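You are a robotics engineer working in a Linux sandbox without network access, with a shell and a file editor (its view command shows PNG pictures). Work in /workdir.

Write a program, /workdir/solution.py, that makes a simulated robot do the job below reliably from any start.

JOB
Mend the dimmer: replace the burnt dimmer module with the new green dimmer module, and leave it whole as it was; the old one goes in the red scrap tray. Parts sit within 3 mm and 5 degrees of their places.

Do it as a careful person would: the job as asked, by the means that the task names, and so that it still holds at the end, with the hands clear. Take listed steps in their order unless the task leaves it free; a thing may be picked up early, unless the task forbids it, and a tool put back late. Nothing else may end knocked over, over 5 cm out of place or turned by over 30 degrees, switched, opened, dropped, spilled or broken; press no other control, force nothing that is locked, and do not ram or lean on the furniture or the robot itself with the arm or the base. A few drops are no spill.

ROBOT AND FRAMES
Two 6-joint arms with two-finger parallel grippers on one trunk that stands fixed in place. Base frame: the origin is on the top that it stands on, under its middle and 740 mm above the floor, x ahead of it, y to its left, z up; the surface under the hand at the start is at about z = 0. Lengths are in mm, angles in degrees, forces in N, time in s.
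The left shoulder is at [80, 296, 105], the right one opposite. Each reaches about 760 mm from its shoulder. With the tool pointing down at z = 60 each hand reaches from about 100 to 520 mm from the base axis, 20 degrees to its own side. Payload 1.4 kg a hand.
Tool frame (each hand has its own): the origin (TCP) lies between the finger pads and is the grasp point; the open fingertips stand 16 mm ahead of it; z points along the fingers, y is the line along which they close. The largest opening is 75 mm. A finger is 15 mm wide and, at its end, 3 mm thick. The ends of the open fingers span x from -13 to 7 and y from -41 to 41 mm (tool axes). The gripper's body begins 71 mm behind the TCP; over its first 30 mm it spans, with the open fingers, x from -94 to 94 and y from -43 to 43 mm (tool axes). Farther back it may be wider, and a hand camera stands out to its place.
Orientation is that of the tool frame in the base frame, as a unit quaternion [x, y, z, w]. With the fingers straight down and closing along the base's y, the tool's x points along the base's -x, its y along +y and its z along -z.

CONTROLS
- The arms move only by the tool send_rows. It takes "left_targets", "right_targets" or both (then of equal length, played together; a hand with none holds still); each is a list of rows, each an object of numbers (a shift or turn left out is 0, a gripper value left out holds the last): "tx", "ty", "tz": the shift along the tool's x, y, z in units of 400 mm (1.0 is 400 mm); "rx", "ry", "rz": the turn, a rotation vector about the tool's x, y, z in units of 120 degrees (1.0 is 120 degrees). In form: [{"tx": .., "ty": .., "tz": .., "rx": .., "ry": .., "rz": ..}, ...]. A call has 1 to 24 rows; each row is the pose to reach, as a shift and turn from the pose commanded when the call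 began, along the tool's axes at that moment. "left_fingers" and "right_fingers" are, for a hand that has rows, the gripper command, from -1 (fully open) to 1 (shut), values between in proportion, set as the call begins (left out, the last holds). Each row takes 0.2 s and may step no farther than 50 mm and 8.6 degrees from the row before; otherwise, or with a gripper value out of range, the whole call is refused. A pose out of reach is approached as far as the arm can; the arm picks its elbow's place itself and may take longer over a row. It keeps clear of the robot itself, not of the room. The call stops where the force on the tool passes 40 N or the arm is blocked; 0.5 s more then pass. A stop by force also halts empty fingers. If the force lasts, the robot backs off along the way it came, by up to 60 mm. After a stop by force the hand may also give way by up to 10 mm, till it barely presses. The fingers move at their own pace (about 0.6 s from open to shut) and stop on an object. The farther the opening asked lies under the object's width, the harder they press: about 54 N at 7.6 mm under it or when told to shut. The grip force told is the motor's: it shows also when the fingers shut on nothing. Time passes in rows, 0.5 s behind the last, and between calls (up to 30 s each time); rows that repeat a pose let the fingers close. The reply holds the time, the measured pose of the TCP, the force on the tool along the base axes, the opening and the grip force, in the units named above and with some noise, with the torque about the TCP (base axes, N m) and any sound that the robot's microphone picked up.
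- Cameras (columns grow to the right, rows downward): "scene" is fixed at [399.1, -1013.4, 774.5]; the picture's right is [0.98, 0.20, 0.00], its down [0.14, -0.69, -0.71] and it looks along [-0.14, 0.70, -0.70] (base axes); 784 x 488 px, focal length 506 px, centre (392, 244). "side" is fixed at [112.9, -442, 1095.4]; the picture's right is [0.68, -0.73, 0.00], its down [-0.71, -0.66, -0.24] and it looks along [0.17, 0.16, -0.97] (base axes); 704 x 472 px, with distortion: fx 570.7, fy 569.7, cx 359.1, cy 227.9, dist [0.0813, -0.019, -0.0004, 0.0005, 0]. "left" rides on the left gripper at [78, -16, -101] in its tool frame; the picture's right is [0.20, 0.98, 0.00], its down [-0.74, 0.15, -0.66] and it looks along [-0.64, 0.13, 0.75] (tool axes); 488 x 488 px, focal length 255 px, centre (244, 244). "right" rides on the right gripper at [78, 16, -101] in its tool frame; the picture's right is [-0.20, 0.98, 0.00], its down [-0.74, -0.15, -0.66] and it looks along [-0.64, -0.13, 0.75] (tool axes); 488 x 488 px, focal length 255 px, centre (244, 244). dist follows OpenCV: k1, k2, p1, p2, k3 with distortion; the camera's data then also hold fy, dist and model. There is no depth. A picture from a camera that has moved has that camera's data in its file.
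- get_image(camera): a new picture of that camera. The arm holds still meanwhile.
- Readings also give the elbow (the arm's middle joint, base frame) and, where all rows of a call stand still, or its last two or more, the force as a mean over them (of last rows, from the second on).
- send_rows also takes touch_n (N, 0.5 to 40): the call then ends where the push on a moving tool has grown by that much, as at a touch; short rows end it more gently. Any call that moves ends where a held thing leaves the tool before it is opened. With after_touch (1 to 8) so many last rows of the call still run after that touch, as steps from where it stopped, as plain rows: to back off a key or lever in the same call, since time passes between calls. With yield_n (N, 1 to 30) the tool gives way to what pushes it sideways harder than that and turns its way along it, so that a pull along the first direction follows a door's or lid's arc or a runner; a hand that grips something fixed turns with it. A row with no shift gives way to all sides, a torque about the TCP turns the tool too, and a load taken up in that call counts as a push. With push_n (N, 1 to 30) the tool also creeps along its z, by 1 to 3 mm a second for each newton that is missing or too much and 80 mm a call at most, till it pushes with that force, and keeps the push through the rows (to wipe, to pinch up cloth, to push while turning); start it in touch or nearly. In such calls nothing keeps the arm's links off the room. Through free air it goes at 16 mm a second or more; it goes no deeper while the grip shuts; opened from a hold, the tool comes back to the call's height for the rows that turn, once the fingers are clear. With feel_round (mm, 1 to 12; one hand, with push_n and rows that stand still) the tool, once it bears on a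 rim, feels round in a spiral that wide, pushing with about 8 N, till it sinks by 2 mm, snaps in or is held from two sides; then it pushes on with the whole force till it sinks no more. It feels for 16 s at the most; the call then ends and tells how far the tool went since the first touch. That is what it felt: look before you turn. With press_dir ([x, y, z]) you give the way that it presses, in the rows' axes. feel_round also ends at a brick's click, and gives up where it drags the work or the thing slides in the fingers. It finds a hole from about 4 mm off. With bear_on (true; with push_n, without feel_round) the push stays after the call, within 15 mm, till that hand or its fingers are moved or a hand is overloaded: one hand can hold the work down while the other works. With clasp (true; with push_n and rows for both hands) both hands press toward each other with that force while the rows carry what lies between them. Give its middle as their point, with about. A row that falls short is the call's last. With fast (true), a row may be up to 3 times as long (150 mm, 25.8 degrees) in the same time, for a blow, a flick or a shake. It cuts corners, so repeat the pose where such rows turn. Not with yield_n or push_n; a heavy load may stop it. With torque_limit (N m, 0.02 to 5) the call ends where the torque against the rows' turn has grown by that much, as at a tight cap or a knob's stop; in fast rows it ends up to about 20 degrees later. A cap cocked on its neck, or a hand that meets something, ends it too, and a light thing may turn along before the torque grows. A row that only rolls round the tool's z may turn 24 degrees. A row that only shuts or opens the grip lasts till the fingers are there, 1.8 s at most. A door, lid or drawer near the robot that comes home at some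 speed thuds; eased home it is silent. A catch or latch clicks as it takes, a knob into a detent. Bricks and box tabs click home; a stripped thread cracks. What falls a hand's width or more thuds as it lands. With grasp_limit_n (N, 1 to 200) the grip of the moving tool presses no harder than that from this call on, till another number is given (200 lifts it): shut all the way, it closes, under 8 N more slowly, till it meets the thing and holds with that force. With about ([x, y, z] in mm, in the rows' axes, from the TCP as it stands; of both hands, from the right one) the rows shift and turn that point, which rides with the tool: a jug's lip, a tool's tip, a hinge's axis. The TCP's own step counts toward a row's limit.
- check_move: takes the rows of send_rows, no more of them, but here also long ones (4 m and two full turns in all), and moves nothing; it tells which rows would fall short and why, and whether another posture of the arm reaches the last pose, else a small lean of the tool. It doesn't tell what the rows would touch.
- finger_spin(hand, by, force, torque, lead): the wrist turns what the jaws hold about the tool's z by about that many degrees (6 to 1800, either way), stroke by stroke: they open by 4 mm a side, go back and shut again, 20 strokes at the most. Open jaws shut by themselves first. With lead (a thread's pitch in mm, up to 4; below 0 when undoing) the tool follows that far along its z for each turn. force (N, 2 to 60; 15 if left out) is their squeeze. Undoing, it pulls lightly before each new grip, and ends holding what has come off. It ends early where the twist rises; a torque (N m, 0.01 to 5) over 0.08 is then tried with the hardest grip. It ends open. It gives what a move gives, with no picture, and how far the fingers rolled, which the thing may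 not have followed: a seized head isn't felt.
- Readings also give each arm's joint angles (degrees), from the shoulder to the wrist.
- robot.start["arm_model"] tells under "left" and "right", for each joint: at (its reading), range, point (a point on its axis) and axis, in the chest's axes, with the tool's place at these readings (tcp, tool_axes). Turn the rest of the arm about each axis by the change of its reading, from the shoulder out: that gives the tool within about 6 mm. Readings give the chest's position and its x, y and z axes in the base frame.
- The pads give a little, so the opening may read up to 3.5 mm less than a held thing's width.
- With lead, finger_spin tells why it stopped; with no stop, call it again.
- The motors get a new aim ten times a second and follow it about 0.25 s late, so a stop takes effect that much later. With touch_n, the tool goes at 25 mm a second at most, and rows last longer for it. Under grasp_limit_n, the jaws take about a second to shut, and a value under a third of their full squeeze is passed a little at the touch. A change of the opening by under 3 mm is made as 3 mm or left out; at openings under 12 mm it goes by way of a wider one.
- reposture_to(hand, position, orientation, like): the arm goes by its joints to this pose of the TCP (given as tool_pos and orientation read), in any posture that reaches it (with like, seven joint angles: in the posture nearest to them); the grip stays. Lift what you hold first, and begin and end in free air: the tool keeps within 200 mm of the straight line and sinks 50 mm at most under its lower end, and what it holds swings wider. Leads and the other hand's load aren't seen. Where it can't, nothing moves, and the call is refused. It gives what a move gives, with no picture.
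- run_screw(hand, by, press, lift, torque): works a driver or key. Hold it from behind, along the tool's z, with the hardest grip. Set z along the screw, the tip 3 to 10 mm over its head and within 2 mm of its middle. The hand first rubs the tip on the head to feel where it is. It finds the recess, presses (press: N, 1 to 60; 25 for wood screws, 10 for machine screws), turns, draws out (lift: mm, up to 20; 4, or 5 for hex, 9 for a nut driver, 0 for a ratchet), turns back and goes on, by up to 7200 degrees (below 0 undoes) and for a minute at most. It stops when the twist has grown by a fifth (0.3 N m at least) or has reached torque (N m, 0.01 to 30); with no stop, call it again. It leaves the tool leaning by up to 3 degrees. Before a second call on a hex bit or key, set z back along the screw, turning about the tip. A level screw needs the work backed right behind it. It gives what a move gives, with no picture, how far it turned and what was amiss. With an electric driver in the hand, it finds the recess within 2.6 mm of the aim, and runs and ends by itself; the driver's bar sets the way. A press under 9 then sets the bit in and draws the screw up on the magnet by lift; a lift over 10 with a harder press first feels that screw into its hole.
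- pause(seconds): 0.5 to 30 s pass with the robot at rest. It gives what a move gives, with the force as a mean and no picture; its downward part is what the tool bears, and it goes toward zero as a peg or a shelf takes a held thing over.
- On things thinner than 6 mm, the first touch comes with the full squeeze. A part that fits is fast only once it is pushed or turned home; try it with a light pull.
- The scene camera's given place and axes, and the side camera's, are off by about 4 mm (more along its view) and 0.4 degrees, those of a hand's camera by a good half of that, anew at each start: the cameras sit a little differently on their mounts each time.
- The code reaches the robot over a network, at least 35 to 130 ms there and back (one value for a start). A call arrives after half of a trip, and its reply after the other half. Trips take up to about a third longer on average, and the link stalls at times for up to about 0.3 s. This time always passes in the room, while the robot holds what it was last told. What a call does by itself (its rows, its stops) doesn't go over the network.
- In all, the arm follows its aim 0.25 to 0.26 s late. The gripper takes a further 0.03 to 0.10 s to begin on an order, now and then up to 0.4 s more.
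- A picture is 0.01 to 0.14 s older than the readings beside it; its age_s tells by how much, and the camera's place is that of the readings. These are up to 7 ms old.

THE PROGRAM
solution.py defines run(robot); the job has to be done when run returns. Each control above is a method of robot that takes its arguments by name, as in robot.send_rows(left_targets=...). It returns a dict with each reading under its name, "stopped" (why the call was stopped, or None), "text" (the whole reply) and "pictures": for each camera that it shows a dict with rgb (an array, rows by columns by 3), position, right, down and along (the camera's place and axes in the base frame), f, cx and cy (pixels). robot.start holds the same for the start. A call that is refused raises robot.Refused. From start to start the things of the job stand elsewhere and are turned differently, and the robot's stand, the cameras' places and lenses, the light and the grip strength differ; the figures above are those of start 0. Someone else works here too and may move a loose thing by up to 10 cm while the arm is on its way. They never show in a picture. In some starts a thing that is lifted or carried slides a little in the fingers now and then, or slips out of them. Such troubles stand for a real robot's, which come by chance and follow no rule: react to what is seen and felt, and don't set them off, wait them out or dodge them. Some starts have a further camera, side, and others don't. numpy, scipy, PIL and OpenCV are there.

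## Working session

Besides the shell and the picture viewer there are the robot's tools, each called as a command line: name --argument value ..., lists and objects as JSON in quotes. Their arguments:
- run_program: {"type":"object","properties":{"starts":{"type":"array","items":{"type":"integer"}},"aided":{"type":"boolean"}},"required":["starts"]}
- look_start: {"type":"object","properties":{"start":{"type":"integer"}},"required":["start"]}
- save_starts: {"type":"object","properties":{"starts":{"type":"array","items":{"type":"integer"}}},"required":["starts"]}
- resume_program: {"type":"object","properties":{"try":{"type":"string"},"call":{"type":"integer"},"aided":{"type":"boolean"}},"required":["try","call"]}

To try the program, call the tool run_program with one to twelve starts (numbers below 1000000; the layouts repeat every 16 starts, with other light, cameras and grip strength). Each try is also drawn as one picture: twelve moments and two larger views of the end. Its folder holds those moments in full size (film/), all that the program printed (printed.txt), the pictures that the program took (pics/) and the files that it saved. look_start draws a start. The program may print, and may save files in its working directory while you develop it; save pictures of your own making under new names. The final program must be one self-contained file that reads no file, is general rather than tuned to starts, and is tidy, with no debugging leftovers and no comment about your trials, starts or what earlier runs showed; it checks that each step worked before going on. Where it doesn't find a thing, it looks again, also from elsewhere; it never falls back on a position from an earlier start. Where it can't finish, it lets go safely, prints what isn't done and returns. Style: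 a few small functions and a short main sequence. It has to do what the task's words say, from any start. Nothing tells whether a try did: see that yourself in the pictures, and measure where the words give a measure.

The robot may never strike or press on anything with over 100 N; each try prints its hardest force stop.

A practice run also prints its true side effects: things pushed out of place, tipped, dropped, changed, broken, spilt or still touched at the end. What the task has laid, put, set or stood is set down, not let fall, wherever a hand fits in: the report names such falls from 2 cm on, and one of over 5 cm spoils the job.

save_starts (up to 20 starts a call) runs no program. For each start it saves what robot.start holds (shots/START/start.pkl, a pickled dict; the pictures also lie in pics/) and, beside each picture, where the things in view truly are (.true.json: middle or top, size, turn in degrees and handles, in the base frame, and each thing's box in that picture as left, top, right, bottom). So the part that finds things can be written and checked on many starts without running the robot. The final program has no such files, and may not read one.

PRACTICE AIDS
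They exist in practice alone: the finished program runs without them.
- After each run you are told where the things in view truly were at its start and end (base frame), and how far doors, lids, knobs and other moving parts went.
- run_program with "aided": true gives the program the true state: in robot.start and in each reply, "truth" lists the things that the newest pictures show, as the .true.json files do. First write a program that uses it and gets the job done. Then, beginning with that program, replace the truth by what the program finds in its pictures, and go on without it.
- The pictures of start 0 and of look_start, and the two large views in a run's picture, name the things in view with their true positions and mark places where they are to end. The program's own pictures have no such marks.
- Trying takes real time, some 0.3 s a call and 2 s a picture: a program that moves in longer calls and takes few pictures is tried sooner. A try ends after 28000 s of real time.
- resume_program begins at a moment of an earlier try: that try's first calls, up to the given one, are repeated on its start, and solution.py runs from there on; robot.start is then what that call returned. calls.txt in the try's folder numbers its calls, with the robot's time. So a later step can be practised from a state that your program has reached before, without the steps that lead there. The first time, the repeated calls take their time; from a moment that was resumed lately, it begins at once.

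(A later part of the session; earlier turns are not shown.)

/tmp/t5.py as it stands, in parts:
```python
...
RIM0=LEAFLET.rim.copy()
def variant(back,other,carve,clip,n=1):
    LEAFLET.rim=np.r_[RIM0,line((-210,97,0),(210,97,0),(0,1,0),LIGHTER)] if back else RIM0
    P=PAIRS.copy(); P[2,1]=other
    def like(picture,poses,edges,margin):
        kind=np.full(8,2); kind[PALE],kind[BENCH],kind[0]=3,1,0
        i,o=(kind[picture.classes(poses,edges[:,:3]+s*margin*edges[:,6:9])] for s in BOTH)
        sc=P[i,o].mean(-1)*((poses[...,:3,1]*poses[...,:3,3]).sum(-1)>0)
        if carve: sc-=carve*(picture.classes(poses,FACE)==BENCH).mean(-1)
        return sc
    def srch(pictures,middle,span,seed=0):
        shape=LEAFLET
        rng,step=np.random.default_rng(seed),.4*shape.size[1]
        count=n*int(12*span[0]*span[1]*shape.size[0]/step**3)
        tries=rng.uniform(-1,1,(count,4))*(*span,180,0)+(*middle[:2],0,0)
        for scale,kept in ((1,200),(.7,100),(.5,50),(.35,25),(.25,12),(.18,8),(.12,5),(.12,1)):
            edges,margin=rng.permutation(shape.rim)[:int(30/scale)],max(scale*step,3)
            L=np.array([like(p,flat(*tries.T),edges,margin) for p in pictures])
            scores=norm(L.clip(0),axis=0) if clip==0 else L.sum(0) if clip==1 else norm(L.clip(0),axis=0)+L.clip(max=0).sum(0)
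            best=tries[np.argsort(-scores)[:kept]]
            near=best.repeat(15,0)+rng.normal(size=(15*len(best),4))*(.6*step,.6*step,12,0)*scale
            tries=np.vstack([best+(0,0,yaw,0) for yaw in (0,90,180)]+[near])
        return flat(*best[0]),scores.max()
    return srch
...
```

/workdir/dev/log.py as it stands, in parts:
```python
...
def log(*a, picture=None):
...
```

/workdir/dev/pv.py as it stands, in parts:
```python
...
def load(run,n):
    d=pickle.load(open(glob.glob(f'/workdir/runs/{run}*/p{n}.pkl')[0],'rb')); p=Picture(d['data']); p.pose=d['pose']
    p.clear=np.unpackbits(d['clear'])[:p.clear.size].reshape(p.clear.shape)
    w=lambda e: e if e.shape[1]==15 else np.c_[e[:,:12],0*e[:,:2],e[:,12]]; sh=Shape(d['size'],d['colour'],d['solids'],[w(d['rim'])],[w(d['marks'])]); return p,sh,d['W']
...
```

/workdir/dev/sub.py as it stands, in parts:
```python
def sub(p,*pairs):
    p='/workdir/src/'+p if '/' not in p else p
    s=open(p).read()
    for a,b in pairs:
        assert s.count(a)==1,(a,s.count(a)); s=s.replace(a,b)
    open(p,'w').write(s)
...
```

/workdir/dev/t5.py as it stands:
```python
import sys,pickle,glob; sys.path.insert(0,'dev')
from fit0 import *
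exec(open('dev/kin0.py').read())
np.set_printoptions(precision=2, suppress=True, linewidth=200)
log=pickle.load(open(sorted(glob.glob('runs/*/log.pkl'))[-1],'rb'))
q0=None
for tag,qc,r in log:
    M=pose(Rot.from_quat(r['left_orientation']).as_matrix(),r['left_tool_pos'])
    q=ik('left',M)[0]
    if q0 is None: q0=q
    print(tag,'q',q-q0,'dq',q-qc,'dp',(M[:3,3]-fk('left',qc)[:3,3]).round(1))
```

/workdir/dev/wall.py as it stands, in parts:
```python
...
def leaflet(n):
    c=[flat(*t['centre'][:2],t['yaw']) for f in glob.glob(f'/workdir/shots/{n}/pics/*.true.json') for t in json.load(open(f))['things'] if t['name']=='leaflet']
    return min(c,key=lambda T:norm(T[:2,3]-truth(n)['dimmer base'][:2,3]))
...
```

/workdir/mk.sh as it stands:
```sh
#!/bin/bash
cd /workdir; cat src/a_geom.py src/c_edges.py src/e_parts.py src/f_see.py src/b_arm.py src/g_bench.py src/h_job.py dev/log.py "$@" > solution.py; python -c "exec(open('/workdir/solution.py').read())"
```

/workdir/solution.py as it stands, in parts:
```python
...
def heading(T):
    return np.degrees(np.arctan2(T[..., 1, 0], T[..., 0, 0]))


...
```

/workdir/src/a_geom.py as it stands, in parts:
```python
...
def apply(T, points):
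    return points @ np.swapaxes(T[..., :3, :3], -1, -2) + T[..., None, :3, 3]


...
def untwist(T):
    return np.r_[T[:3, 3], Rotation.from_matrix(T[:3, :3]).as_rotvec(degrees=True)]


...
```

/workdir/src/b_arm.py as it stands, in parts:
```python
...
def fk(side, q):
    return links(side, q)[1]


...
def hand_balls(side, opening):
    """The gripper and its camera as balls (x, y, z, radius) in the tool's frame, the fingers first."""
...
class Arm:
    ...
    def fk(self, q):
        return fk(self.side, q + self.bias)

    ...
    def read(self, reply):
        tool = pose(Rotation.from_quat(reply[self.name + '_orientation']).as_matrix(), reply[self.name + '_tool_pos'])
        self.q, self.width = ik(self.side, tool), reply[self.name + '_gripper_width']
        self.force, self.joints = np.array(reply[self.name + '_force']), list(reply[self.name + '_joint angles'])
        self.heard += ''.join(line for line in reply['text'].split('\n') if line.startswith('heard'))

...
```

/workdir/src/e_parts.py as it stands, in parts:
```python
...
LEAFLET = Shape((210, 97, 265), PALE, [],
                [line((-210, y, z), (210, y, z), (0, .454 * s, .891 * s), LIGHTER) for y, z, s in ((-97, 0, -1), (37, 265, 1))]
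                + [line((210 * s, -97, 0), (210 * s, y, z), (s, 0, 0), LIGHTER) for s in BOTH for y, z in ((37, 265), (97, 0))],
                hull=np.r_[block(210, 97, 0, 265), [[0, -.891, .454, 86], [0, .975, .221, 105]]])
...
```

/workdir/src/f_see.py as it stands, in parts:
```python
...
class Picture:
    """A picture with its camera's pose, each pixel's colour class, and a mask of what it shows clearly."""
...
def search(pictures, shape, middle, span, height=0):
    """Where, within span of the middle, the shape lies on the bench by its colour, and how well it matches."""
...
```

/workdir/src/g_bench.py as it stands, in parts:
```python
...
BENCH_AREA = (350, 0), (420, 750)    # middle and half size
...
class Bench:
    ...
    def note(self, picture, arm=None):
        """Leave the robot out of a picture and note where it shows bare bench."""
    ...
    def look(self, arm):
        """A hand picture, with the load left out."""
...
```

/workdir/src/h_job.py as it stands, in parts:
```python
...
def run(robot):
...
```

View /workdir/v/m.png

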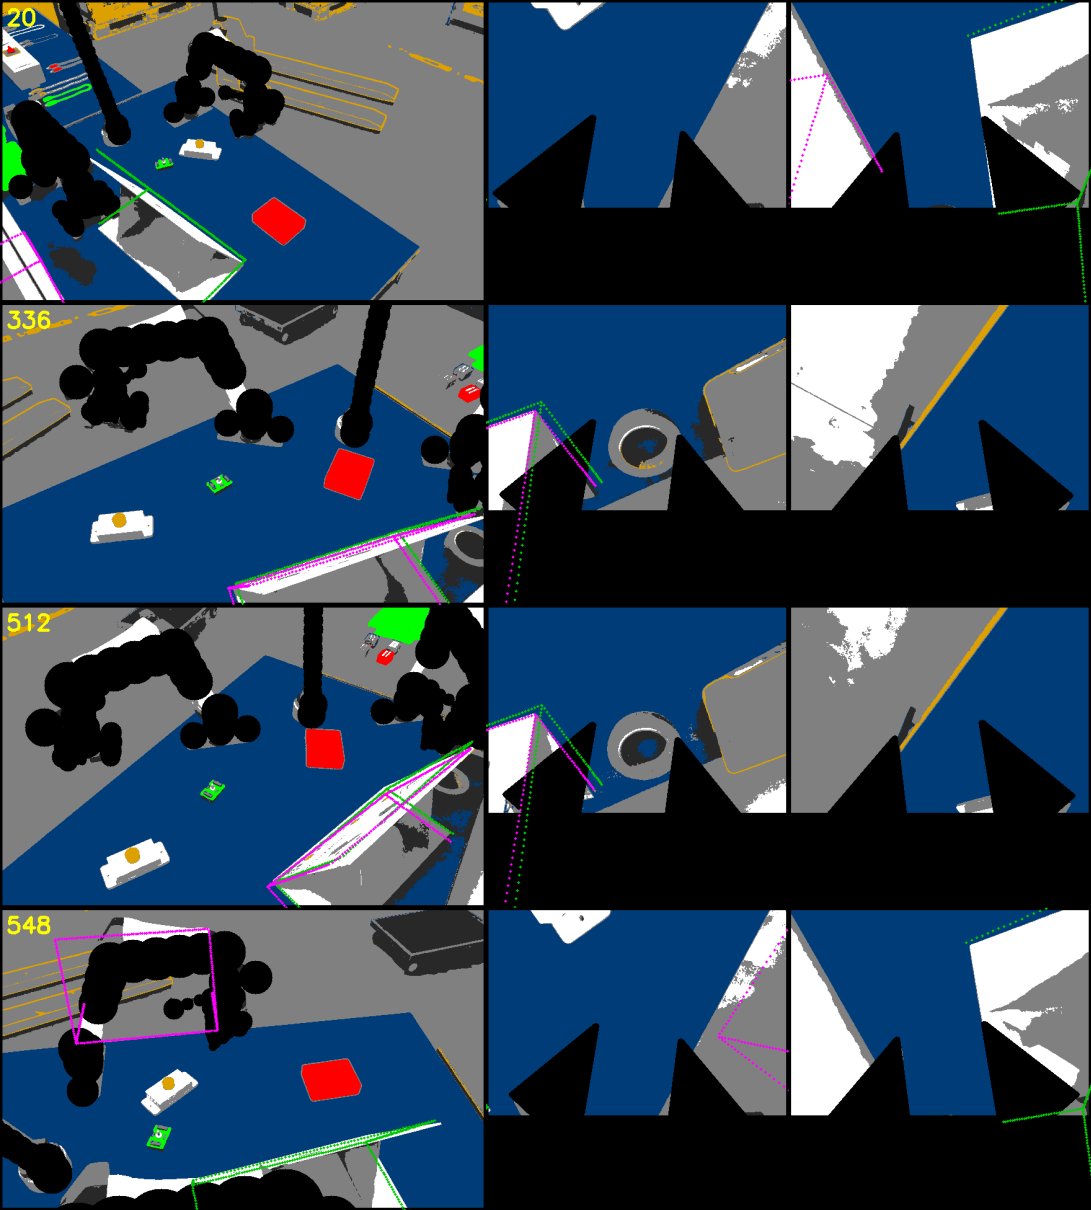

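```bash
cd /workdir && python - <<'E'
s=open('/tmp/t5.py').read()
s=s.replace("def variant(back,other,carve,clip,n=1):","def variant(back,other,carve,clip,n=1,soft=0,keep=1):")
s=s.replace("            best=tries[np.argsort(-scores)[:kept]]","            if soft: scores=scores-soft*(np.hypot(tries[:,0]-550,tries[:,1])/500)**2\n            best=tries[np.argsort(-scores)[:kept*keep]]")
open('/tmp/t5.py','w').write(s)
E
timeout 570 python /tmp/t5.py "[(0,.3,0,0,3,.2),(0,.3,1,1,3,.2),(0,.6,1,1,3,.2),(0,.6,0,1,3,.2),(0,.6,1,0,3,.2),(0,.6,1,1,1,.2)]"
```

```text
(0, 0.3, 0, 0, 3, 0.2) mean [8.57 0.59] bad 12 13/3:0.05,930,179 13/3:0.05,586,126 13/4:0.04,931,179 20/3:0.16,149,88 20/3:0.15,148,88 29/3:0.04,811,140 29/3:0.04,588,126 548/3:0.15,147,86 548/3:0.13,151,88 600013/3:0.10,772,177 600013/3:0.02,597,111 600013/4:0.11,776,177
(0, 0.3, 1, 1, 3, 0.2) mean [8.29 0.71] bad 6 13/3:0.04,929,179 13/3:0.05,931,178 29/3:0.03,879,136 29/3:0.03,859,149 600013/3:0.12,774,177 600013/3:0.12,775,177
(0, 0.6, 1, 1, 3, 0.2) mean [8.1 0.8] bad 8 13/3:0.10,896,115 13/3:0.10,892,115 13/4:0.15,875,85 29/3:0.11,874,142 29/3:0.13,761,177 600013/3:0.18,769,177 600013/3:0.20,769,177 600013/4:0.28,782,176
(0, 0.6, 0, 1, 3, 0.2) mean [8.22 0.76] bad 9 13/3:0.08,895,118 13/3:0.09,891,116 13/4:0.25,766,176 20/3:-0.01,123,179 29/3:0.10,876,135 29/3:0.09,876,138 600013/3:0.19,775,177 600013/3:0.20,769,177 600013/4:0.28,781,177
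(0, 0.6, 1, 0, 3, 0.2) mean [8.46 0.6 ] bad 12 13/3:0.09,903,112 13/3:0.09,902,113 13/4:0.15,874,87 20/3:0.15,148,87 29/3:0.10,877,141 29/3:0.09,883,132 29/4:0.15,876,86 548/3:0.15,147,87 548/3:0.13,149,88 600013/3:0.17,775,177 600013/3:0.18,776,177 600013/4:0.20,776,177
(0, 0.6, 1, 1, 1, 0.2) mean [8.17 0.73] bad 8 13/3:0.10,892,114 13/3:0.13,891,115 13/4:0.19,771,177 29/3:0.10,880,134 29/3:0.12,876,136 600013/3:0.16,775,177 600013/3:0.08,881,87 600013/4:0.24,781,177
```

```bash
cd /workdir && diff -r src old/src_076 && cmp solution.py old/solution_081.py && echo intact; python - <<'E'
exec(open('/workdir/dev/lib.py').read())
D=pickle.load(open('/tmp/leaf.pkl','rb'))
for s,ps,W,fa in D:
    if s<16:
        d=pickle.load(open(f'shots/{s}/start.pkl','rb'))
        print(s,W[:2,3].round(),round(heading(W)),'facing',round((W[:3,1]*W[:3,3]).sum()),np.round(d['left_tool_pos']),np.round(d['right_tool_pos']))
E
```

```text
intact
0 [530. -25.] -60 facing 446 [301. 242. 117.] [ 190. -629.  118.]
1 [496. 109.] -98 facing 476 [397. 294. 116.] [ 398. -294.  121.]
2 [551. -29.] -150 facing 301 [398. 295. 119.] [ 387. -220.  125.]
3 [570. -40.] -41 facing 344 [389. 220. 116.] [ 400. -295.  121.]
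4 [ 539. -136.] -173 facing 201 [398. 296. 116.] [ 398. -295.  121.]
5 [ 578. -161.] -82 facing 550 [397. 294. 115.] [ 399. -295.  120.]
6 [600. -13.] -102 facing 590 [398. 295. 116.] [ 398. -295.  120.]
7 [551. -57.] -108 facing 542 [397. 295. 116.] [ 388. -220.  122.]
8 [567. -46.] -48 facing 391 [385. 221. 139.] [ 394. -295.  125.]
9 [495. -50.] -90 facing 495 [398. 294. 116.] [ 397. -294.  122.]
10 [579. -84.] -91 facing 580 [398. 294. 122.] [ 395. -295.  128.]
11 [506.  69.] -43 facing 396 [306. 301. 128.] [ 399. -295.  123.]
12 [591. -30.] -104 facing 581 [399. 294. 115.] [ 399. -295.  121.]
13 [ 66. 574.] 42 facing 382 [398. 295. 116.] [ 398. -295.  121.]
14 [629. 170.] -78 facing 651 [398. 294. 116.] [ 398. -295.  121.]
15 [576.  16.] -57 facing 492 [306. 295. 128.] [ 400. -295.  121.]
```

```bash
cd /workdir && cat dev/sub.py | head -20; sed -n '/def survey/,/def clearance/p' src/g_bench.py; cat dev/log.py | head -70; tail -22 runs/080_start11/solution.py
```

```text
def sub(p,*pairs):
    p='/workdir/src/'+p if '/' not in p else p
    s=open(p).read()
    for a,b in pairs:
        assert s.count(a)==1,(a,s.count(a)); s=s.replace(a,b)
    open(p,'w').write(s)
def part(p,a,b):
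    s=open('/workdir/src/'+p).read(); return s[s.index(a):s.index(b)]
    def survey(self, wanted):
        """Find these things roughly, from the first pictures and from more with the arms drawn back."""
        fixed = [name for name in ('scene', 'side') if name in self.robot.start['pictures']]
        pictures = [self.note(Picture(self.robot.start['pictures'][name])) for name in fixed]
        pictures += [self.note(arm.picture, arm) for arm in self.arms]
        leaflet = self.leaflet
        leaflet.pose, _ = search(pictures, LEAFLET, *BENCH_AREA)
        self.things = [leaflet]
        self.chart()
        for arm in self.arms:
            self.rest(arm)
        pictures += [self.note(Picture(self.robot.get_image(camera=name)['pictures'][name])) for name in fixed]
        self.things, doubtful = [], []
        for thing in [leaflet] + wanted:
            thing.pose, score = search(pictures, thing.shape, *BENCH_AREA)
            log('survey', thing.name, score, untwist(thing.pose))
            self.things.append(thing)
            doubtful += [thing] * bool(score < .3 and thing is not leaflet)
            for picture in pictures:
                picture.hide(thing.pose, LEAFLET.rim[::9, :3] if thing is leaflet else thing.shape.corners)
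        self.chart()
        self.explore()
        for thing in doubtful:
            self.sweep(thing)

    def clearance(self, arm, q, beside=(), opening=75):


import pickle as _pk, base64 as _b64, zlib as _zl, io as _io, contextlib as _cl, traceback as _tb
np.set_printoptions(precision=2, suppress=True, linewidth=200)
_N = [0]; _S = dict(calls=0, truth=None, clock=0, fresh=False, job=None, step=0); STATE = None; MAX_TROUBLES = 99
class Enough(Exception): pass
_NAMES = ['leaflet', 'dimmer', 'tray', 'knob', 'cover', 'old', 'new']
def _enc(job, v):
    if isinstance(v, Thing): return ('@thing', next(n for n in _NAMES if getattr(job, n) is v))
    if isinstance(v, Arm): return ('@arm', job.arms.index(v))
    if isinstance(v, list): return [_enc(job, x) for x in v]
    return v
def _dec(job, v):
    if isinstance(v, tuple) and isinstance(v[0], str): return getattr(job, v[1]) if v[0] == '@thing' else job.arms[v[1]]
    if isinstance(v, list): return [_dec(job, x) for x in v]
    return v
def _vars(job, o): return {k: _enc(job, v) for k, v in vars(o).items() if k not in _NAMES + ['robot', 'other', 'picture', 'shape', 'fitted', 'arms', 'pictures']}
def snapshot(job):
    s = dict(job=_vars(job, job), arms=[_vars(job, a) for a in job.arms], things={n: _vars(job, getattr(job, n)) for n in _NAMES}, step=_S['step'] - ('TROUBLE' in [getattr(f.frame.f_locals.get('a'), '__getitem__', lambda i: 0)(0) for f in __import__('inspect').stack()[1:2]]), calls=_S['calls'])
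    open(f"state{_S['calls']}.txt", 'w').write(_b64.b64encode(_zl.compress(_pk.dumps(s))).decode())
def restore(job, s):
    for o, d in [(job, s['job'])] + list(zip(job.arms, s['arms'])) + [(getattr(job, n), s['things'][n]) for n in _NAMES]:
        for k, v in d.items():
            if not (isinstance(o, Arm) and k == 'pose'): setattr(o, k, _dec(job, v))
    job.stack(job.parts)
def log(*a, picture=None):
    tag = ''
    if picture:
        p, shape, W = picture; tag = f'[p{_N[0]}]'
        _pk.dump(dict(data=p.data, pose=p.pose, clear=np.packbits(p.clear), W=W, rim=shape.rim, marks=shape.marks, solids=shape.solids, size=shape.size, colour=shape.colour), open(f'p{_N[0]}.pkl', 'wb')); _N[0] += 1
    if a[0] == 'TROUBLE':
        if not isinstance(a[1], Trouble): _tb.print_exc(file=__import__('sys').stdout)
        snapshot(_S['job']); _S['troubles'] = _S.get('troubles', 0) + 1
        print('    at call', _S['calls']); tru()
        if _S['troubles'] >= MAX_TROUBLES: raise Enough
        return
    if a[0] == 'STEP':
        tag += f" call {_S['calls']} t {_S['clock']}"
        if _S['job']: snapshot(_S['job'])
        _S['step'] += 1
    print(*[round(float(x), 2) if isinstance(x, float) else x for x in a], tag)
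    if picture: tru()
def tru():
    if _S['truth']:
        print('      true:', ' | '.join(f"{t['name'].replace('dimmer ', '')} {np.round(t['centre']).astype(int)} y{t['yaw']:.0f} t{t.get('tilt', 0)}" for t in _S['truth'] if 'dimmer' in t['name'] and 'centre' in t))
class Spy:
    def __init__(s, robot): s.r, s.start, s.Refused = robot, robot.start, robot.Refused
    def __getattr__(s, name):
        def call(**k):
            _S['calls'] += 1
            rep = getattr(s.r, name)(**k); _S['clock'] = rep.get('clock', _S['clock'])
            t = rep.get('truth')
            if t: _S['truth'] = t['things'] if isinstance(t, dict) else t
            extra = [l for l in rep['text'].split('\n') if l.startswith('heard') or 'out of reach' in l]
            if name != 'check_move' and (extra or rep['stopped']): print('      !!', _S['calls'], name, extra, rep['stopped'])
            return rep
        return call
def with_pictures(robot):
    if not all(n in (robot.start.get('pictures') or {}) for n in ('left', 'right')):
        robot.start = dict(robot.start, pictures={n: robot.get_image(camera=n)['pictures'][n] for n in ('left', 'right')})
_init, _attempt, main = Job.__init__, Job.attempt, run
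def _job(job, robot):
    if STATE:
        s = _pk.loads(_zl.decompress(_b64.b64decode(STATE))); _S['calls'] = s['calls']; _S['skip'] = s['step']
        with_pictures(robot); anchor, Arm.anchor = Arm.anchor, lambda self: setattr(self, 'adrift', True)
        _init(job, robot); Arm.anchor = anchor; restore(job, s)
    else: _init(job, robot)
    _S['job'] = job
Job.__init__ = _job
RECOVER = False
    finally:
        text = buf.getvalue(); open('log.txt', 'w').write(text)
        lines = text.split('\n'); step = ''
        for i, l in enumerate(lines):
            if l.startswith('STEP'): step = l[5:].split('  ')[0]
            if l.startswith(('trouble', 'not done')): print(f'L{i + 1}', step, '|', l[:130])
        print('calls', _S['calls'], 'clock', _S['clock'])
MAX_TROUBLES = 8
_main = main
def main(robot):
    robot.start = dict(robot.start, pictures={k: v for k, v in robot.start['pictures'].items() if k != 'side'})
    _main(robot)
_fl=Bench.find_leaflet; _G=[]
def fl(b,ps):
    _fl(b,ps); return False
Bench.find_leaflet=fl
_gl=Bench.glance
def gl(b,arm,sw):
    p=_gl(b,arm,sw); log('glance',arm.name,sw,picture=(p,LEAFLET,b.leaflet.pose)); return p
Bench.glance=gl
def ex(b): raise Enough
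Bench.explore=ex
```

```bash
cd /workdir && python - <<'E'
exec(open('dev/sub.py').read())
sub('g_bench.py',
('''    def survey(self, wanted):
''','''    def glances(self, arm):
        """Hand pictures to both sides, from high up in the plane that the arm stands in, where nothing is in its way."""
        for roll in (arm.q[5], -60, 60):
            arm.run([np.array([arm.q[0], -10, 80, 85, 0, roll])])
            yield self.note(arm.look(), arm)

    def survey(self, wanted):
'''),
('''        leaflet = self.leaflet
        leaflet.pose, _ = search(pictures, LEAFLET, *BENCH_AREA)
''','''        leaflet, glances = self.leaflet, []
        leaflet.pose, score = search(pictures, LEAFLET, *BENCH_AREA)
        if score < .35:
            glances = [picture for arm in self.arms for picture in self.glances(arm)]
            leaflet.pose, score = search(pictures + glances, LEAFLET, *BENCH_AREA)
        log('leaflet', score, untwist(leaflet.pose))
'''),
('''            thing.pose, score = search(pictures, thing.shape, *BENCH_AREA)
            log('survey\'''','''            thing.pose, score = search(pictures + glances * (thing is leaflet), thing.shape, *BENCH_AREA)
            log('survey\''''))
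E
cat > /tmp/gl.py <<'E'
def _early(b, wanted):
    ps=[b.note(Picture(b.robot.start['pictures']['scene']))]+[b.note(a.picture,a) for a in b.arms]
    gl=[p for a in b.arms for p in b.glances(a)]
    for p in ps+gl: p.smooth=None; p.data={k:v for k,v in p.data.items() if k not in ('rgb','truth')}
    _pk.dump([dict(vars(p)) for p in ps+gl],open('gl.pkl','wb'))
    T,sc=search(ps+gl,LEAFLET,*BENCH_AREA)
    print('trouble: (none) leaflet',round(sc,2),T[:2,3].round(),round(heading(T)))
    raise Enough
Bench.survey=_early
E
./mk.sh /tmp/noside.py /tmp/gl.py && python - <<'E'
exec(open('/workdir/dev/lib.py').read())
for r in (0,60): 
    T=fk(1,[0,-10,80,85,0,r]); print(T[:3,3].round(), T[:3,2].round(2))
    b=apply(T,hand_balls(1,75)[:,:3]); print((b[:,2]-hand_balls(1,75)[:,3]).min(), (abs(b[:,1]-300)+hand_balls(1,75)[:,3]).max())
E
```

```text
[306. 300. 269.] [ 0.42  0.   -0.91]
254.08594654932483 71.5
[325. 338. 278.] [ 0.42  0.   -0.91]
248.65869211033848 122.85125168440817
```

run_program --starts '[20,548,512,336,21,24,13,11,15,2,22,5230]' --aided true

```text
start 20: the program ran to its end; ended at 24 s after 14 calls; force stops 0; side effects: none; picture: runs/082_start20/film.png
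truly, at the start (base frame, mm): dimmer base middle [275.0, 187.0, 6.0], turned -143.0 degrees; green dimmer module middle [247.0, 48.0, 20.0], turned -112.0 degrees; dimmer cover middle [275.0, 187.0, 21.0], turned -143.0 degrees; dimmer knob middle [275.0, 187.0, 43.0], turned -143.0 degrees; red scrap tray top [697.0, 162.0, 4.0], turned -178.0 degrees; leaflet middle [539.0, -136.0, 133.0], turned -173.0 degrees; scrap tray middle [697.0, 162.0, 15.0], turned -178.0 degrees; masking tape middle [740.0, -348.0, 13.0], turned -96.0 degrees
truly, at the end (base frame, mm): dimmer base middle [275.0, 187.0, 6.0], turned -143.0 degrees; green dimmer module middle [247.0, 48.0, 20.0], turned -112.0 degrees; dimmer cover middle [275.0, 187.0, 21.0], turned -143.0 degrees; dimmer knob middle [275.0, 187.0, 43.0], turned -143.0 degrees; red scrap tray top [697.0, 162.0, 4.0], turned -178.0 degrees; leaflet middle [539.0, -136.0, 133.0], turned -173.0 degrees
stopped early
L2 find the things | trouble: (none) leaflet 0.37 [ 541. -145.] -170
calls 14 clock 24.1

start 548: the program ran to its end; ended at 24 s after 14 calls; force stops 0; side effects: none; picture: runs/082_start548/film.png
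truly, at the start (base frame, mm): dimmer base middle [275.0, 187.0, 6.0], turned -143.0 degrees; green dimmer module middle [247.0, 48.0, 20.0], turned -112.0 degrees; dimmer cover middle [275.0, 187.0, 21.0], turned -143.0 degrees; dimmer knob middle [275.0, 187.0, 43.0], turned -143.0 degrees; red scrap tray top [697.0, 162.0, 4.0], turned -178.0 degrees; leaflet middle [539.0, -136.0, 133.0], turned -173.0 degrees; scrap tray middle [697.0, 162.0, 15.0], turned -178.0 degrees; masking tape middle [740.0, -348.0, 13.0], turned -96.0 degrees
truly, at the end (base frame, mm): dimmer base middle [275.0, 187.0, 6.0], turned -143.0 degrees; green dimmer module middle [247.0, 48.0, 20.0], turned -112.0 degrees; dimmer cover middle [275.0, 187.0, 21.0], turned -143.0 degrees; dimmer knob middle [275.0, 187.0, 43.0], turned -143.0 degrees; red scrap tray top [697.0, 162.0, 4.0], turned -178.0 degrees; leaflet middle [539.0, -136.0, 133.0], turned -173.0 degrees
stopped early
L2 find the things | trouble: (none) leaflet 0.4 [ 547. -150.] -170
calls 14 clock 24.3

start 512: the program ran to its end; ended at 22 s after 14 calls; force stops 0; side effects: none; picture: runs/082_start512/film.png
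truly, at the start (base frame, mm): dimmer base middle [454.0, -552.0, 6.0], turned -72.0 degrees; green dimmer module middle [275.0, -348.0, 20.0], turned -43.0 degrees; dimmer cover middle [454.0, -552.0, 21.0], turned -72.0 degrees; dimmer knob middle [454.0, -552.0, 43.0], turned -72.0 degrees; red scrap tray top [175.0, -8.0, 4.0], turned -15.0 degrees; masking tape middle [359.0, 274.0, 13.0], turned 39.0 degrees; bench bin middle [246.0, 416.0, 30.0], turned -47.0 degrees; scrap tray middle [175.0, -8.0, 15.0], turned -15.0 degrees; leaflet middle [530.0, -25.0, 133.0], turned -60.0 degrees
truly, at the end (base frame, mm): dimmer base middle [454.0, -552.0, 6.0], turned -72.0 degrees; green dimmer module middle [275.0, -348.0, 20.0], turned -43.0 degrees; dimmer cover middle [454.0, -552.0, 21.0], turned -72.0 degrees; dimmer knob middle [454.0, -552.0, 43.0], turned -72.0 degrees; red scrap tray top [175.0, -8.0, 4.0], turned -15.0 degrees; masking tape middle [359.0, 274.0, 13.0], turned 39.0 degrees; bench bin middle [246.0, 416.0, 30.0], turned -47.0 degrees; leaflet middle [530.0, -25.0, 133.0], turned -60.0 degrees; scrap tray middle [175.0, -8.0, 15.0], turned -15.0 degrees
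stopped early
L2 find the things | trouble: (none) leaflet 0.31 [623. 107.] -152
calls 14 clock 21.6

start 336: the program ran to its end; ended at 21 s after 14 calls; force stops 0; side effects: none; picture: runs/082_start336/film.png
truly, at the start (base frame, mm): dimmer base middle [454.0, -552.0, 6.0], turned -72.0 degrees; green dimmer module middle [275.0, -348.0, 20.0], turned -43.0 degrees; dimmer cover middle [454.0, -552.0, 21.0], turned -72.0 degrees; dimmer knob middle [454.0, -552.0, 43.0], turned -72.0 degrees; red scrap tray top [175.0, -8.0, 4.0], turned -15.0 degrees; masking tape middle [359.0, 274.0, 13.0], turned 39.0 degrees; bench bin middle [246.0, 416.0, 30.0], turned -47.0 degrees; scrap tray middle [175.0, -8.0, 15.0], turned -15.0 degrees; leaflet middle [530.0, -25.0, 133.0], turned -60.0 degrees; bench bin middle [69.0, 593.0, 30.0], turned -43.0 degrees
truly, at the end (base frame, mm): dimmer base middle [454.0, -552.0, 6.0], turned -72.0 degrees; green dimmer module middle [275.0, -348.0, 20.0], turned -43.0 degrees; dimmer cover middle [454.0, -552.0, 21.0], turned -72.0 degrees; dimmer knob middle [454.0, -552.0, 43.0], turned -72.0 degrees; red scrap tray top [175.0, -8.0, 4.0], turned -15.0 degrees; masking tape middle [359.0, 274.0, 13.0], turned 39.0 degrees; bench bin middle [246.0, 416.0, 30.0], turned -47.0 degrees; leaflet middle [530.0, -25.0, 133.0], turned -60.0 degrees; scrap tray middle [175.0, -8.0, 15.0], turned -15.0 degrees
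stopped early
L2 find the things | trouble: (none) leaflet 0.26 [580. -38.] -60
calls 14 clock 21.2

start 21: the program ran to its end; ended at 24 s after 14 calls; force stops 0; side effects: none; picture: runs/082_start21/film.png
truly, at the start (base frame, mm): dimmer base middle [264.0, -342.0, 6.0], turned -26.0 degrees; green dimmer module middle [351.0, -526.0, 20.0], turned -93.0 degrees; dimmer cover middle [264.0, -342.0, 21.0], turned -26.0 degrees; dimmer knob middle [264.0, -342.0, 43.0], turned -26.0 degrees; red scrap tray top [182.0, -141.0, 4.0], turned -46.0 degrees; leaflet middle [578.0, -161.0, 133.0], turned -82.0 degrees; scrap tray middle [182.0, -141.0, 15.0], turned -46.0 degrees; masking tape middle [698.0, 190.0, 13.0], turned -6.0 degrees; bench bin middle [718.0, 370.0, 30.0], turned -92.0 degrees
truly, at the end (base frame, mm): dimmer base middle [264.0, -342.0, 6.0], turned -26.0 degrees; green dimmer module middle [351.0, -526.0, 20.0], turned -93.0 degrees; dimmer cover middle [264.0, -342.0, 21.0], turned -26.0 degrees; dimmer knob middle [264.0, -342.0, 43.0], turned -26.0 degrees; red scrap tray top [182.0, -141.0, 4.0], turned -46.0 degrees; scrap tray middle [182.0, -141.0, 15.0], turned -46.0 degrees; leaflet middle [578.0, -161.0, 133.0], turned -82.0 degrees
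stopped early
L2 find the things | trouble: (none) leaflet 0.61 [ 579. -175.] -82
calls 14 clock 24.1

start 24: the program ran to its end; ended at 24 s after 14 calls; force stops 0; side effects: none; picture: runs/082_start24/film.png
truly, at the start (base frame, mm): dimmer base middle [337.0, -217.0, 6.0], turned -112.0 degrees; green dimmer module middle [398.0, -437.0, 20.0], turned 120.0 degrees; dimmer cover middle [337.0, -217.0, 21.0], turned -112.0 degrees; dimmer knob middle [337.0, -217.0, 43.0], turned -112.0 degrees; red scrap tray top [183.0, 23.0, 4.0], turned -32.0 degrees; masking tape middle [359.0, 274.0, 13.0], turned 39.0 degrees; bench bin middle [246.0, 416.0, 30.0], turned -47.0 degrees; leaflet middle [567.0, -46.0, 133.0], turned -48.0 degrees; scrap tray middle [183.0, 23.0, 15.0], turned -32.0 degrees
truly, at the end (base frame, mm): dimmer base middle [337.0, -217.0, 6.0], turned -112.0 degrees; green dimmer module middle [398.0, -437.0, 20.0], turned 120.0 degrees; dimmer cover middle [337.0, -217.0, 21.0], turned -112.0 degrees; dimmer knob middle [337.0, -217.0, 43.0], turned -112.0 degrees; red scrap tray top [183.0, 23.0, 4.0], turned -32.0 degrees; masking tape middle [359.0, 274.0, 13.0], turned 39.0 degrees; bench bin middle [246.0, 416.0, 30.0], turned -47.0 degrees; leaflet middle [567.0, -46.0, 133.0], turned -48.0 degrees; scrap tray middle [183.0, 23.0, 15.0], turned -32.0 degrees
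stopped early
L2 find the things | trouble: (none) leaflet 0.4 [551. -41.] -49
calls 14 clock 24.3

start 13: the program ran to its end; ended at 24 s after 14 calls; force stops 0; side effects: none; picture: runs/082_start13/film.png
truly, at the start (base frame, mm): dimmer base middle [365.0, 284.0, 6.0], turned 24.0 degrees; green dimmer module middle [435.0, 413.0, 20.0], turned -78.0 degrees; dimmer cover middle [365.0, 284.0, 21.0], turned 24.0 degrees; dimmer knob middle [365.0, 284.0, 43.0], turned 24.0 degrees; red scrap tray top [134.0, 113.0, 4.0], turned 71.0 degrees; scrap tray middle [134.0, 113.0, 15.0], turned 71.0 degrees; leaflet middle [66.0, 574.0, 133.0], turned 42.0 degrees
truly, at the end (base frame, mm): dimmer base middle [365.0, 284.0, 6.0], turned 24.0 degrees; green dimmer module middle [435.0, 413.0, 20.0], turned -78.0 degrees; dimmer cover middle [365.0, 284.0, 21.0], turned 24.0 degrees; dimmer knob middle [365.0, 284.0, 43.0], turned 24.0 degrees; red scrap tray top [134.0, 113.0, 4.0], turned 71.0 degrees; leaflet middle [66.0, 574.0, 133.0], turned 42.0 degrees; scrap tray middle [134.0, 113.0, 15.0], turned 71.0 degrees
stopped early
L2 find the things | trouble: (none) leaflet 0.26 [ 41. 576.] 42
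calls 14 clock 24.3

start 11: the program ran to its end; ended at 25 s after 14 calls; force stops 0; side effects: none; picture: runs/082_start11/film.png
truly, at the start (base frame, mm): dimmer base middle [372.0, -249.0, 6.0], turned -109.0 degrees; green dimmer module middle [484.0, -344.0, 20.0], turned 158.0 degrees; dimmer cover middle [372.0, -249.0, 21.0], turned -109.0 degrees; dimmer knob middle [372.0, -249.0, 43.0], turned -109.0 degrees; red scrap tray top [278.0, -85.0, 4.0], turned 33.0 degrees; masking tape middle [288.0, 416.0, 13.0], turned 39.0 degrees; scrap tray middle [278.0, -85.0, 15.0], turned 33.0 degrees; leaflet middle [506.0, 69.0, 133.0], turned -43.0 degrees
truly, at the end (base frame, mm): dimmer base middle [372.0, -249.0, 6.0], turned -109.0 degrees; green dimmer module middle [484.0, -344.0, 20.0], turned 158.0 degrees; dimmer cover middle [372.0, -249.0, 21.0], turned -109.0 degrees; dimmer knob middle [372.0, -249.0, 43.0], turned -109.0 degrees; red scrap tray top [278.0, -85.0, 4.0], turned 33.0 degrees; masking tape middle [288.0, 416.0, 13.0], turned 39.0 degrees; scrap tray middle [278.0, -85.0, 15.0], turned 33.0 degrees; leaflet middle [493.0, 60.0, 133.0], turned -39.0 degrees
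stopped early
L2 find the things | trouble: (none) leaflet 0.42 [509.  74.] -43
calls 14 clock 24.6

start 15: the program ran to its end; ended at 24 s after 14 calls; force stops 0; side effects: none; picture: runs/082_start15/film.png
truly, at the start (base frame, mm): dimmer base middle [396.0, -173.0, 6.0], turned 14.0 degrees; green dimmer module middle [292.0, -252.0, 20.0], turned 173.0 degrees; dimmer cover middle [396.0, -173.0, 21.0], turned 14.0 degrees; dimmer knob middle [396.0, -173.0, 43.0], turned 14.0 degrees; red scrap tray top [200.0, 18.0, 4.0], turned -83.0 degrees; masking tape middle [359.0, 345.0, 13.0], turned 39.0 degrees; bench bin middle [246.0, 486.0, 30.0], turned -47.0 degrees; scrap tray middle [200.0, 18.0, 15.0], turned -83.0 degrees; leaflet middle [576.0, 16.0, 133.0], turned -57.0 degrees; bench bin middle [69.0, 663.0, 30.0], turned -43.0 degrees
truly, at the end (base frame, mm): dimmer base middle [396.0, -173.0, 6.0], turned 14.0 degrees; green dimmer module middle [292.0, -252.0, 20.0], turned 173.0 degrees; dimmer cover middle [396.0, -173.0, 21.0], turned 14.0 degrees; dimmer knob middle [396.0, -173.0, 43.0], turned 14.0 degrees; red scrap tray top [200.0, 18.0, 4.0], turned -83.0 degrees; masking tape middle [359.0, 345.0, 13.0], turned 39.0 degrees; bench bin middle [246.0, 486.0, 30.0], turned -47.0 degrees; scrap tray middle [200.0, 18.0, 15.0], turned -83.0 degrees; leaflet middle [576.0, 16.0, 133.0], turned -57.0 degrees
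stopped early
L2 find the things | trouble: (none) leaflet 0.4 [579.  15.] -57
calls 14 clock 24.1

start 2: the program ran to its end; ended at 25 s after 14 calls; force stops 0; side effects: none; picture: runs/082_start2/film.png
truly, at the start (base frame, mm): dimmer base middle [284.0, 252.0, 6.0], turned -55.0 degrees; green dimmer module middle [100.0, 54.0, 20.0], turned 103.0 degrees; dimmer cover middle [284.0, 252.0, 21.0], turned -55.0 degrees; dimmer knob middle [284.0, 252.0, 43.0], turned -55.0 degrees; red scrap tray top [503.0, 394.0, 4.0], turned -135.0 degrees; scrap tray middle [503.0, 394.0, 15.0], turned -135.0 degrees; leaflet middle [551.0, -29.0, 133.0], turned -150.0 degrees; bench bin middle [274.0, -458.0, 30.0], turned -133.0 degrees
truly, at the end (base frame, mm): dimmer base middle [284.0, 252.0, 6.0], turned -55.0 degrees; green dimmer module middle [100.0, 54.0, 20.0], turned 103.0 degrees; dimmer cover middle [284.0, 252.0, 21.0], turned -55.0 degrees; dimmer knob middle [284.0, 252.0, 43.0], turned -55.0 degrees; red scrap tray top [503.0, 394.0, 4.0], turned -135.0 degrees; scrap tray middle [503.0, 394.0, 15.0], turned -135.0 degrees; bench bin middle [274.0, -458.0, 30.0], turned -133.0 degrees; leaflet middle [543.0, -23.0, 133.0], turned -152.0 degrees
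stopped early
L2 find the things | trouble: (none) leaflet 0.29 [582. -47.] -148
calls 14 clock 24.6

start 22: the program ran to its end; ended at 24 s after 14 calls; force stops 0; side effects: none; picture: runs/082_start22/film.png
truly, at the start (base frame, mm): dimmer base middle [229.0, -214.0, 6.0], turned -121.0 degrees; green dimmer module middle [314.0, -373.0, 20.0], turned -150.0 degrees; dimmer cover middle [229.0, -214.0, 21.0], turned -121.0 degrees; dimmer knob middle [229.0, -214.0, 43.0], turned -121.0 degrees; red scrap tray top [344.0, 290.0, 4.0], turned -102.0 degrees; scrap tray middle [344.0, 290.0, 15.0], turned -102.0 degrees; masking tape middle [698.0, 290.0, 13.0], turned -6.0 degrees; leaflet middle [600.0, -13.0, 133.0], turned -102.0 degrees; bench bin middle [718.0, 470.0, 30.0], turned -92.0 degrees; bench bin middle [718.0, -530.0, 30.0], turned -88.0 degrees
truly, at the end (base frame, mm): dimmer base middle [229.0, -214.0, 6.0], turned -121.0 degrees; green dimmer module middle [314.0, -373.0, 20.0], turned -150.0 degrees; dimmer cover middle [229.0, -214.0, 21.0], turned -121.0 degrees; dimmer knob middle [229.0, -214.0, 43.0], turned -121.0 degrees; red scrap tray top [344.0, 290.0, 4.0], turned -102.0 degrees; scrap tray middle [344.0, 290.0, 15.0], turned -102.0 degrees; leaflet middle [600.0, -13.0, 133.0], turned -102.0 degrees
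stopped early
L2 find the things | trouble: (none) leaflet 0.45 [583.  -2.] -99
calls 14 clock 24.1

start 5230: the program ran to its end; ended at 26 s after 15 calls; force stops 0; side effects: none; picture: runs/082_start5230/film.png
truly, at the start (base frame, mm): dimmer base middle [220.0, 228.0, 6.0], turned -112.0 degrees; green dimmer module middle [408.0, 60.0, 20.0], turned 39.0 degrees; dimmer cover middle [220.0, 228.0, 21.0], turned -112.0 degrees; dimmer knob middle [220.0, 228.0, 43.0], turned -112.0 degrees; red scrap tray top [258.0, 492.0, 4.0], turned -80.0 degrees; leaflet middle [629.0, 170.0, 133.0], turned -78.0 degrees; scrap tray middle [258.0, 492.0, 15.0], turned -80.0 degrees; bench bin middle [718.0, -330.0, 30.0], turned -88.0 degrees; masking tape middle [698.0, 490.0, 13.0], turned -6.0 degrees
truly, at the end (base frame, mm): dimmer base middle [220.0, 228.0, 6.0], turned -112.0 degrees; green dimmer module middle [408.0, 60.0, 20.0], turned 39.0 degrees; dimmer cover middle [220.0, 228.0, 21.0], turned -112.0 degrees; dimmer knob middle [220.0, 228.0, 43.0], turned -112.0 degrees; red scrap tray top [258.0, 492.0, 4.0], turned -80.0 degrees; scrap tray middle [258.0, 492.0, 15.0], turned -80.0 degrees; leaflet middle [629.0, 170.0, 133.0], turned -78.0 degrees
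stopped early
L2 find the things | trouble: (none) leaflet 0.6 [640. 164.] -80
calls 15 clock 25.4
```

```bash
cd /workdir && python - <<'E'
exec(open('dev/sub.py').read())
sub('g_bench.py',("[arm.q[0], -10, 80, 85, 0, roll]","[arm.q[0], -14, 68, 86, 0, roll]"),
("from high up in the plane that the arm stands in, where nothing is in its way.","from high above the place where the hand stands."))
E
./mk.sh /tmp/noside.py /tmp/gl.py && python - <<'E'
exec(open('/workdir/dev/lib.py').read())
for r in (0,60): 
    T=fk(1,[0,-14,68,86,0,r]); print(T[:3,3].round(), T[:3,2].round(2))
    b=apply(T,hand_balls(1,75)[:,:3]); print((b[:,2]-hand_balls(1,75)[:,3]).min(), (abs(b[:,1]-300)+hand_balls(1,75)[:,3]).max())
E
```

```text
[300. 300. 341.] [ 0.64  0.   -0.77]
328.8506449634305 71.5
[317. 338. 355.] [ 0.64  0.   -0.77]
320.5959805917874 122.85125168440817
```

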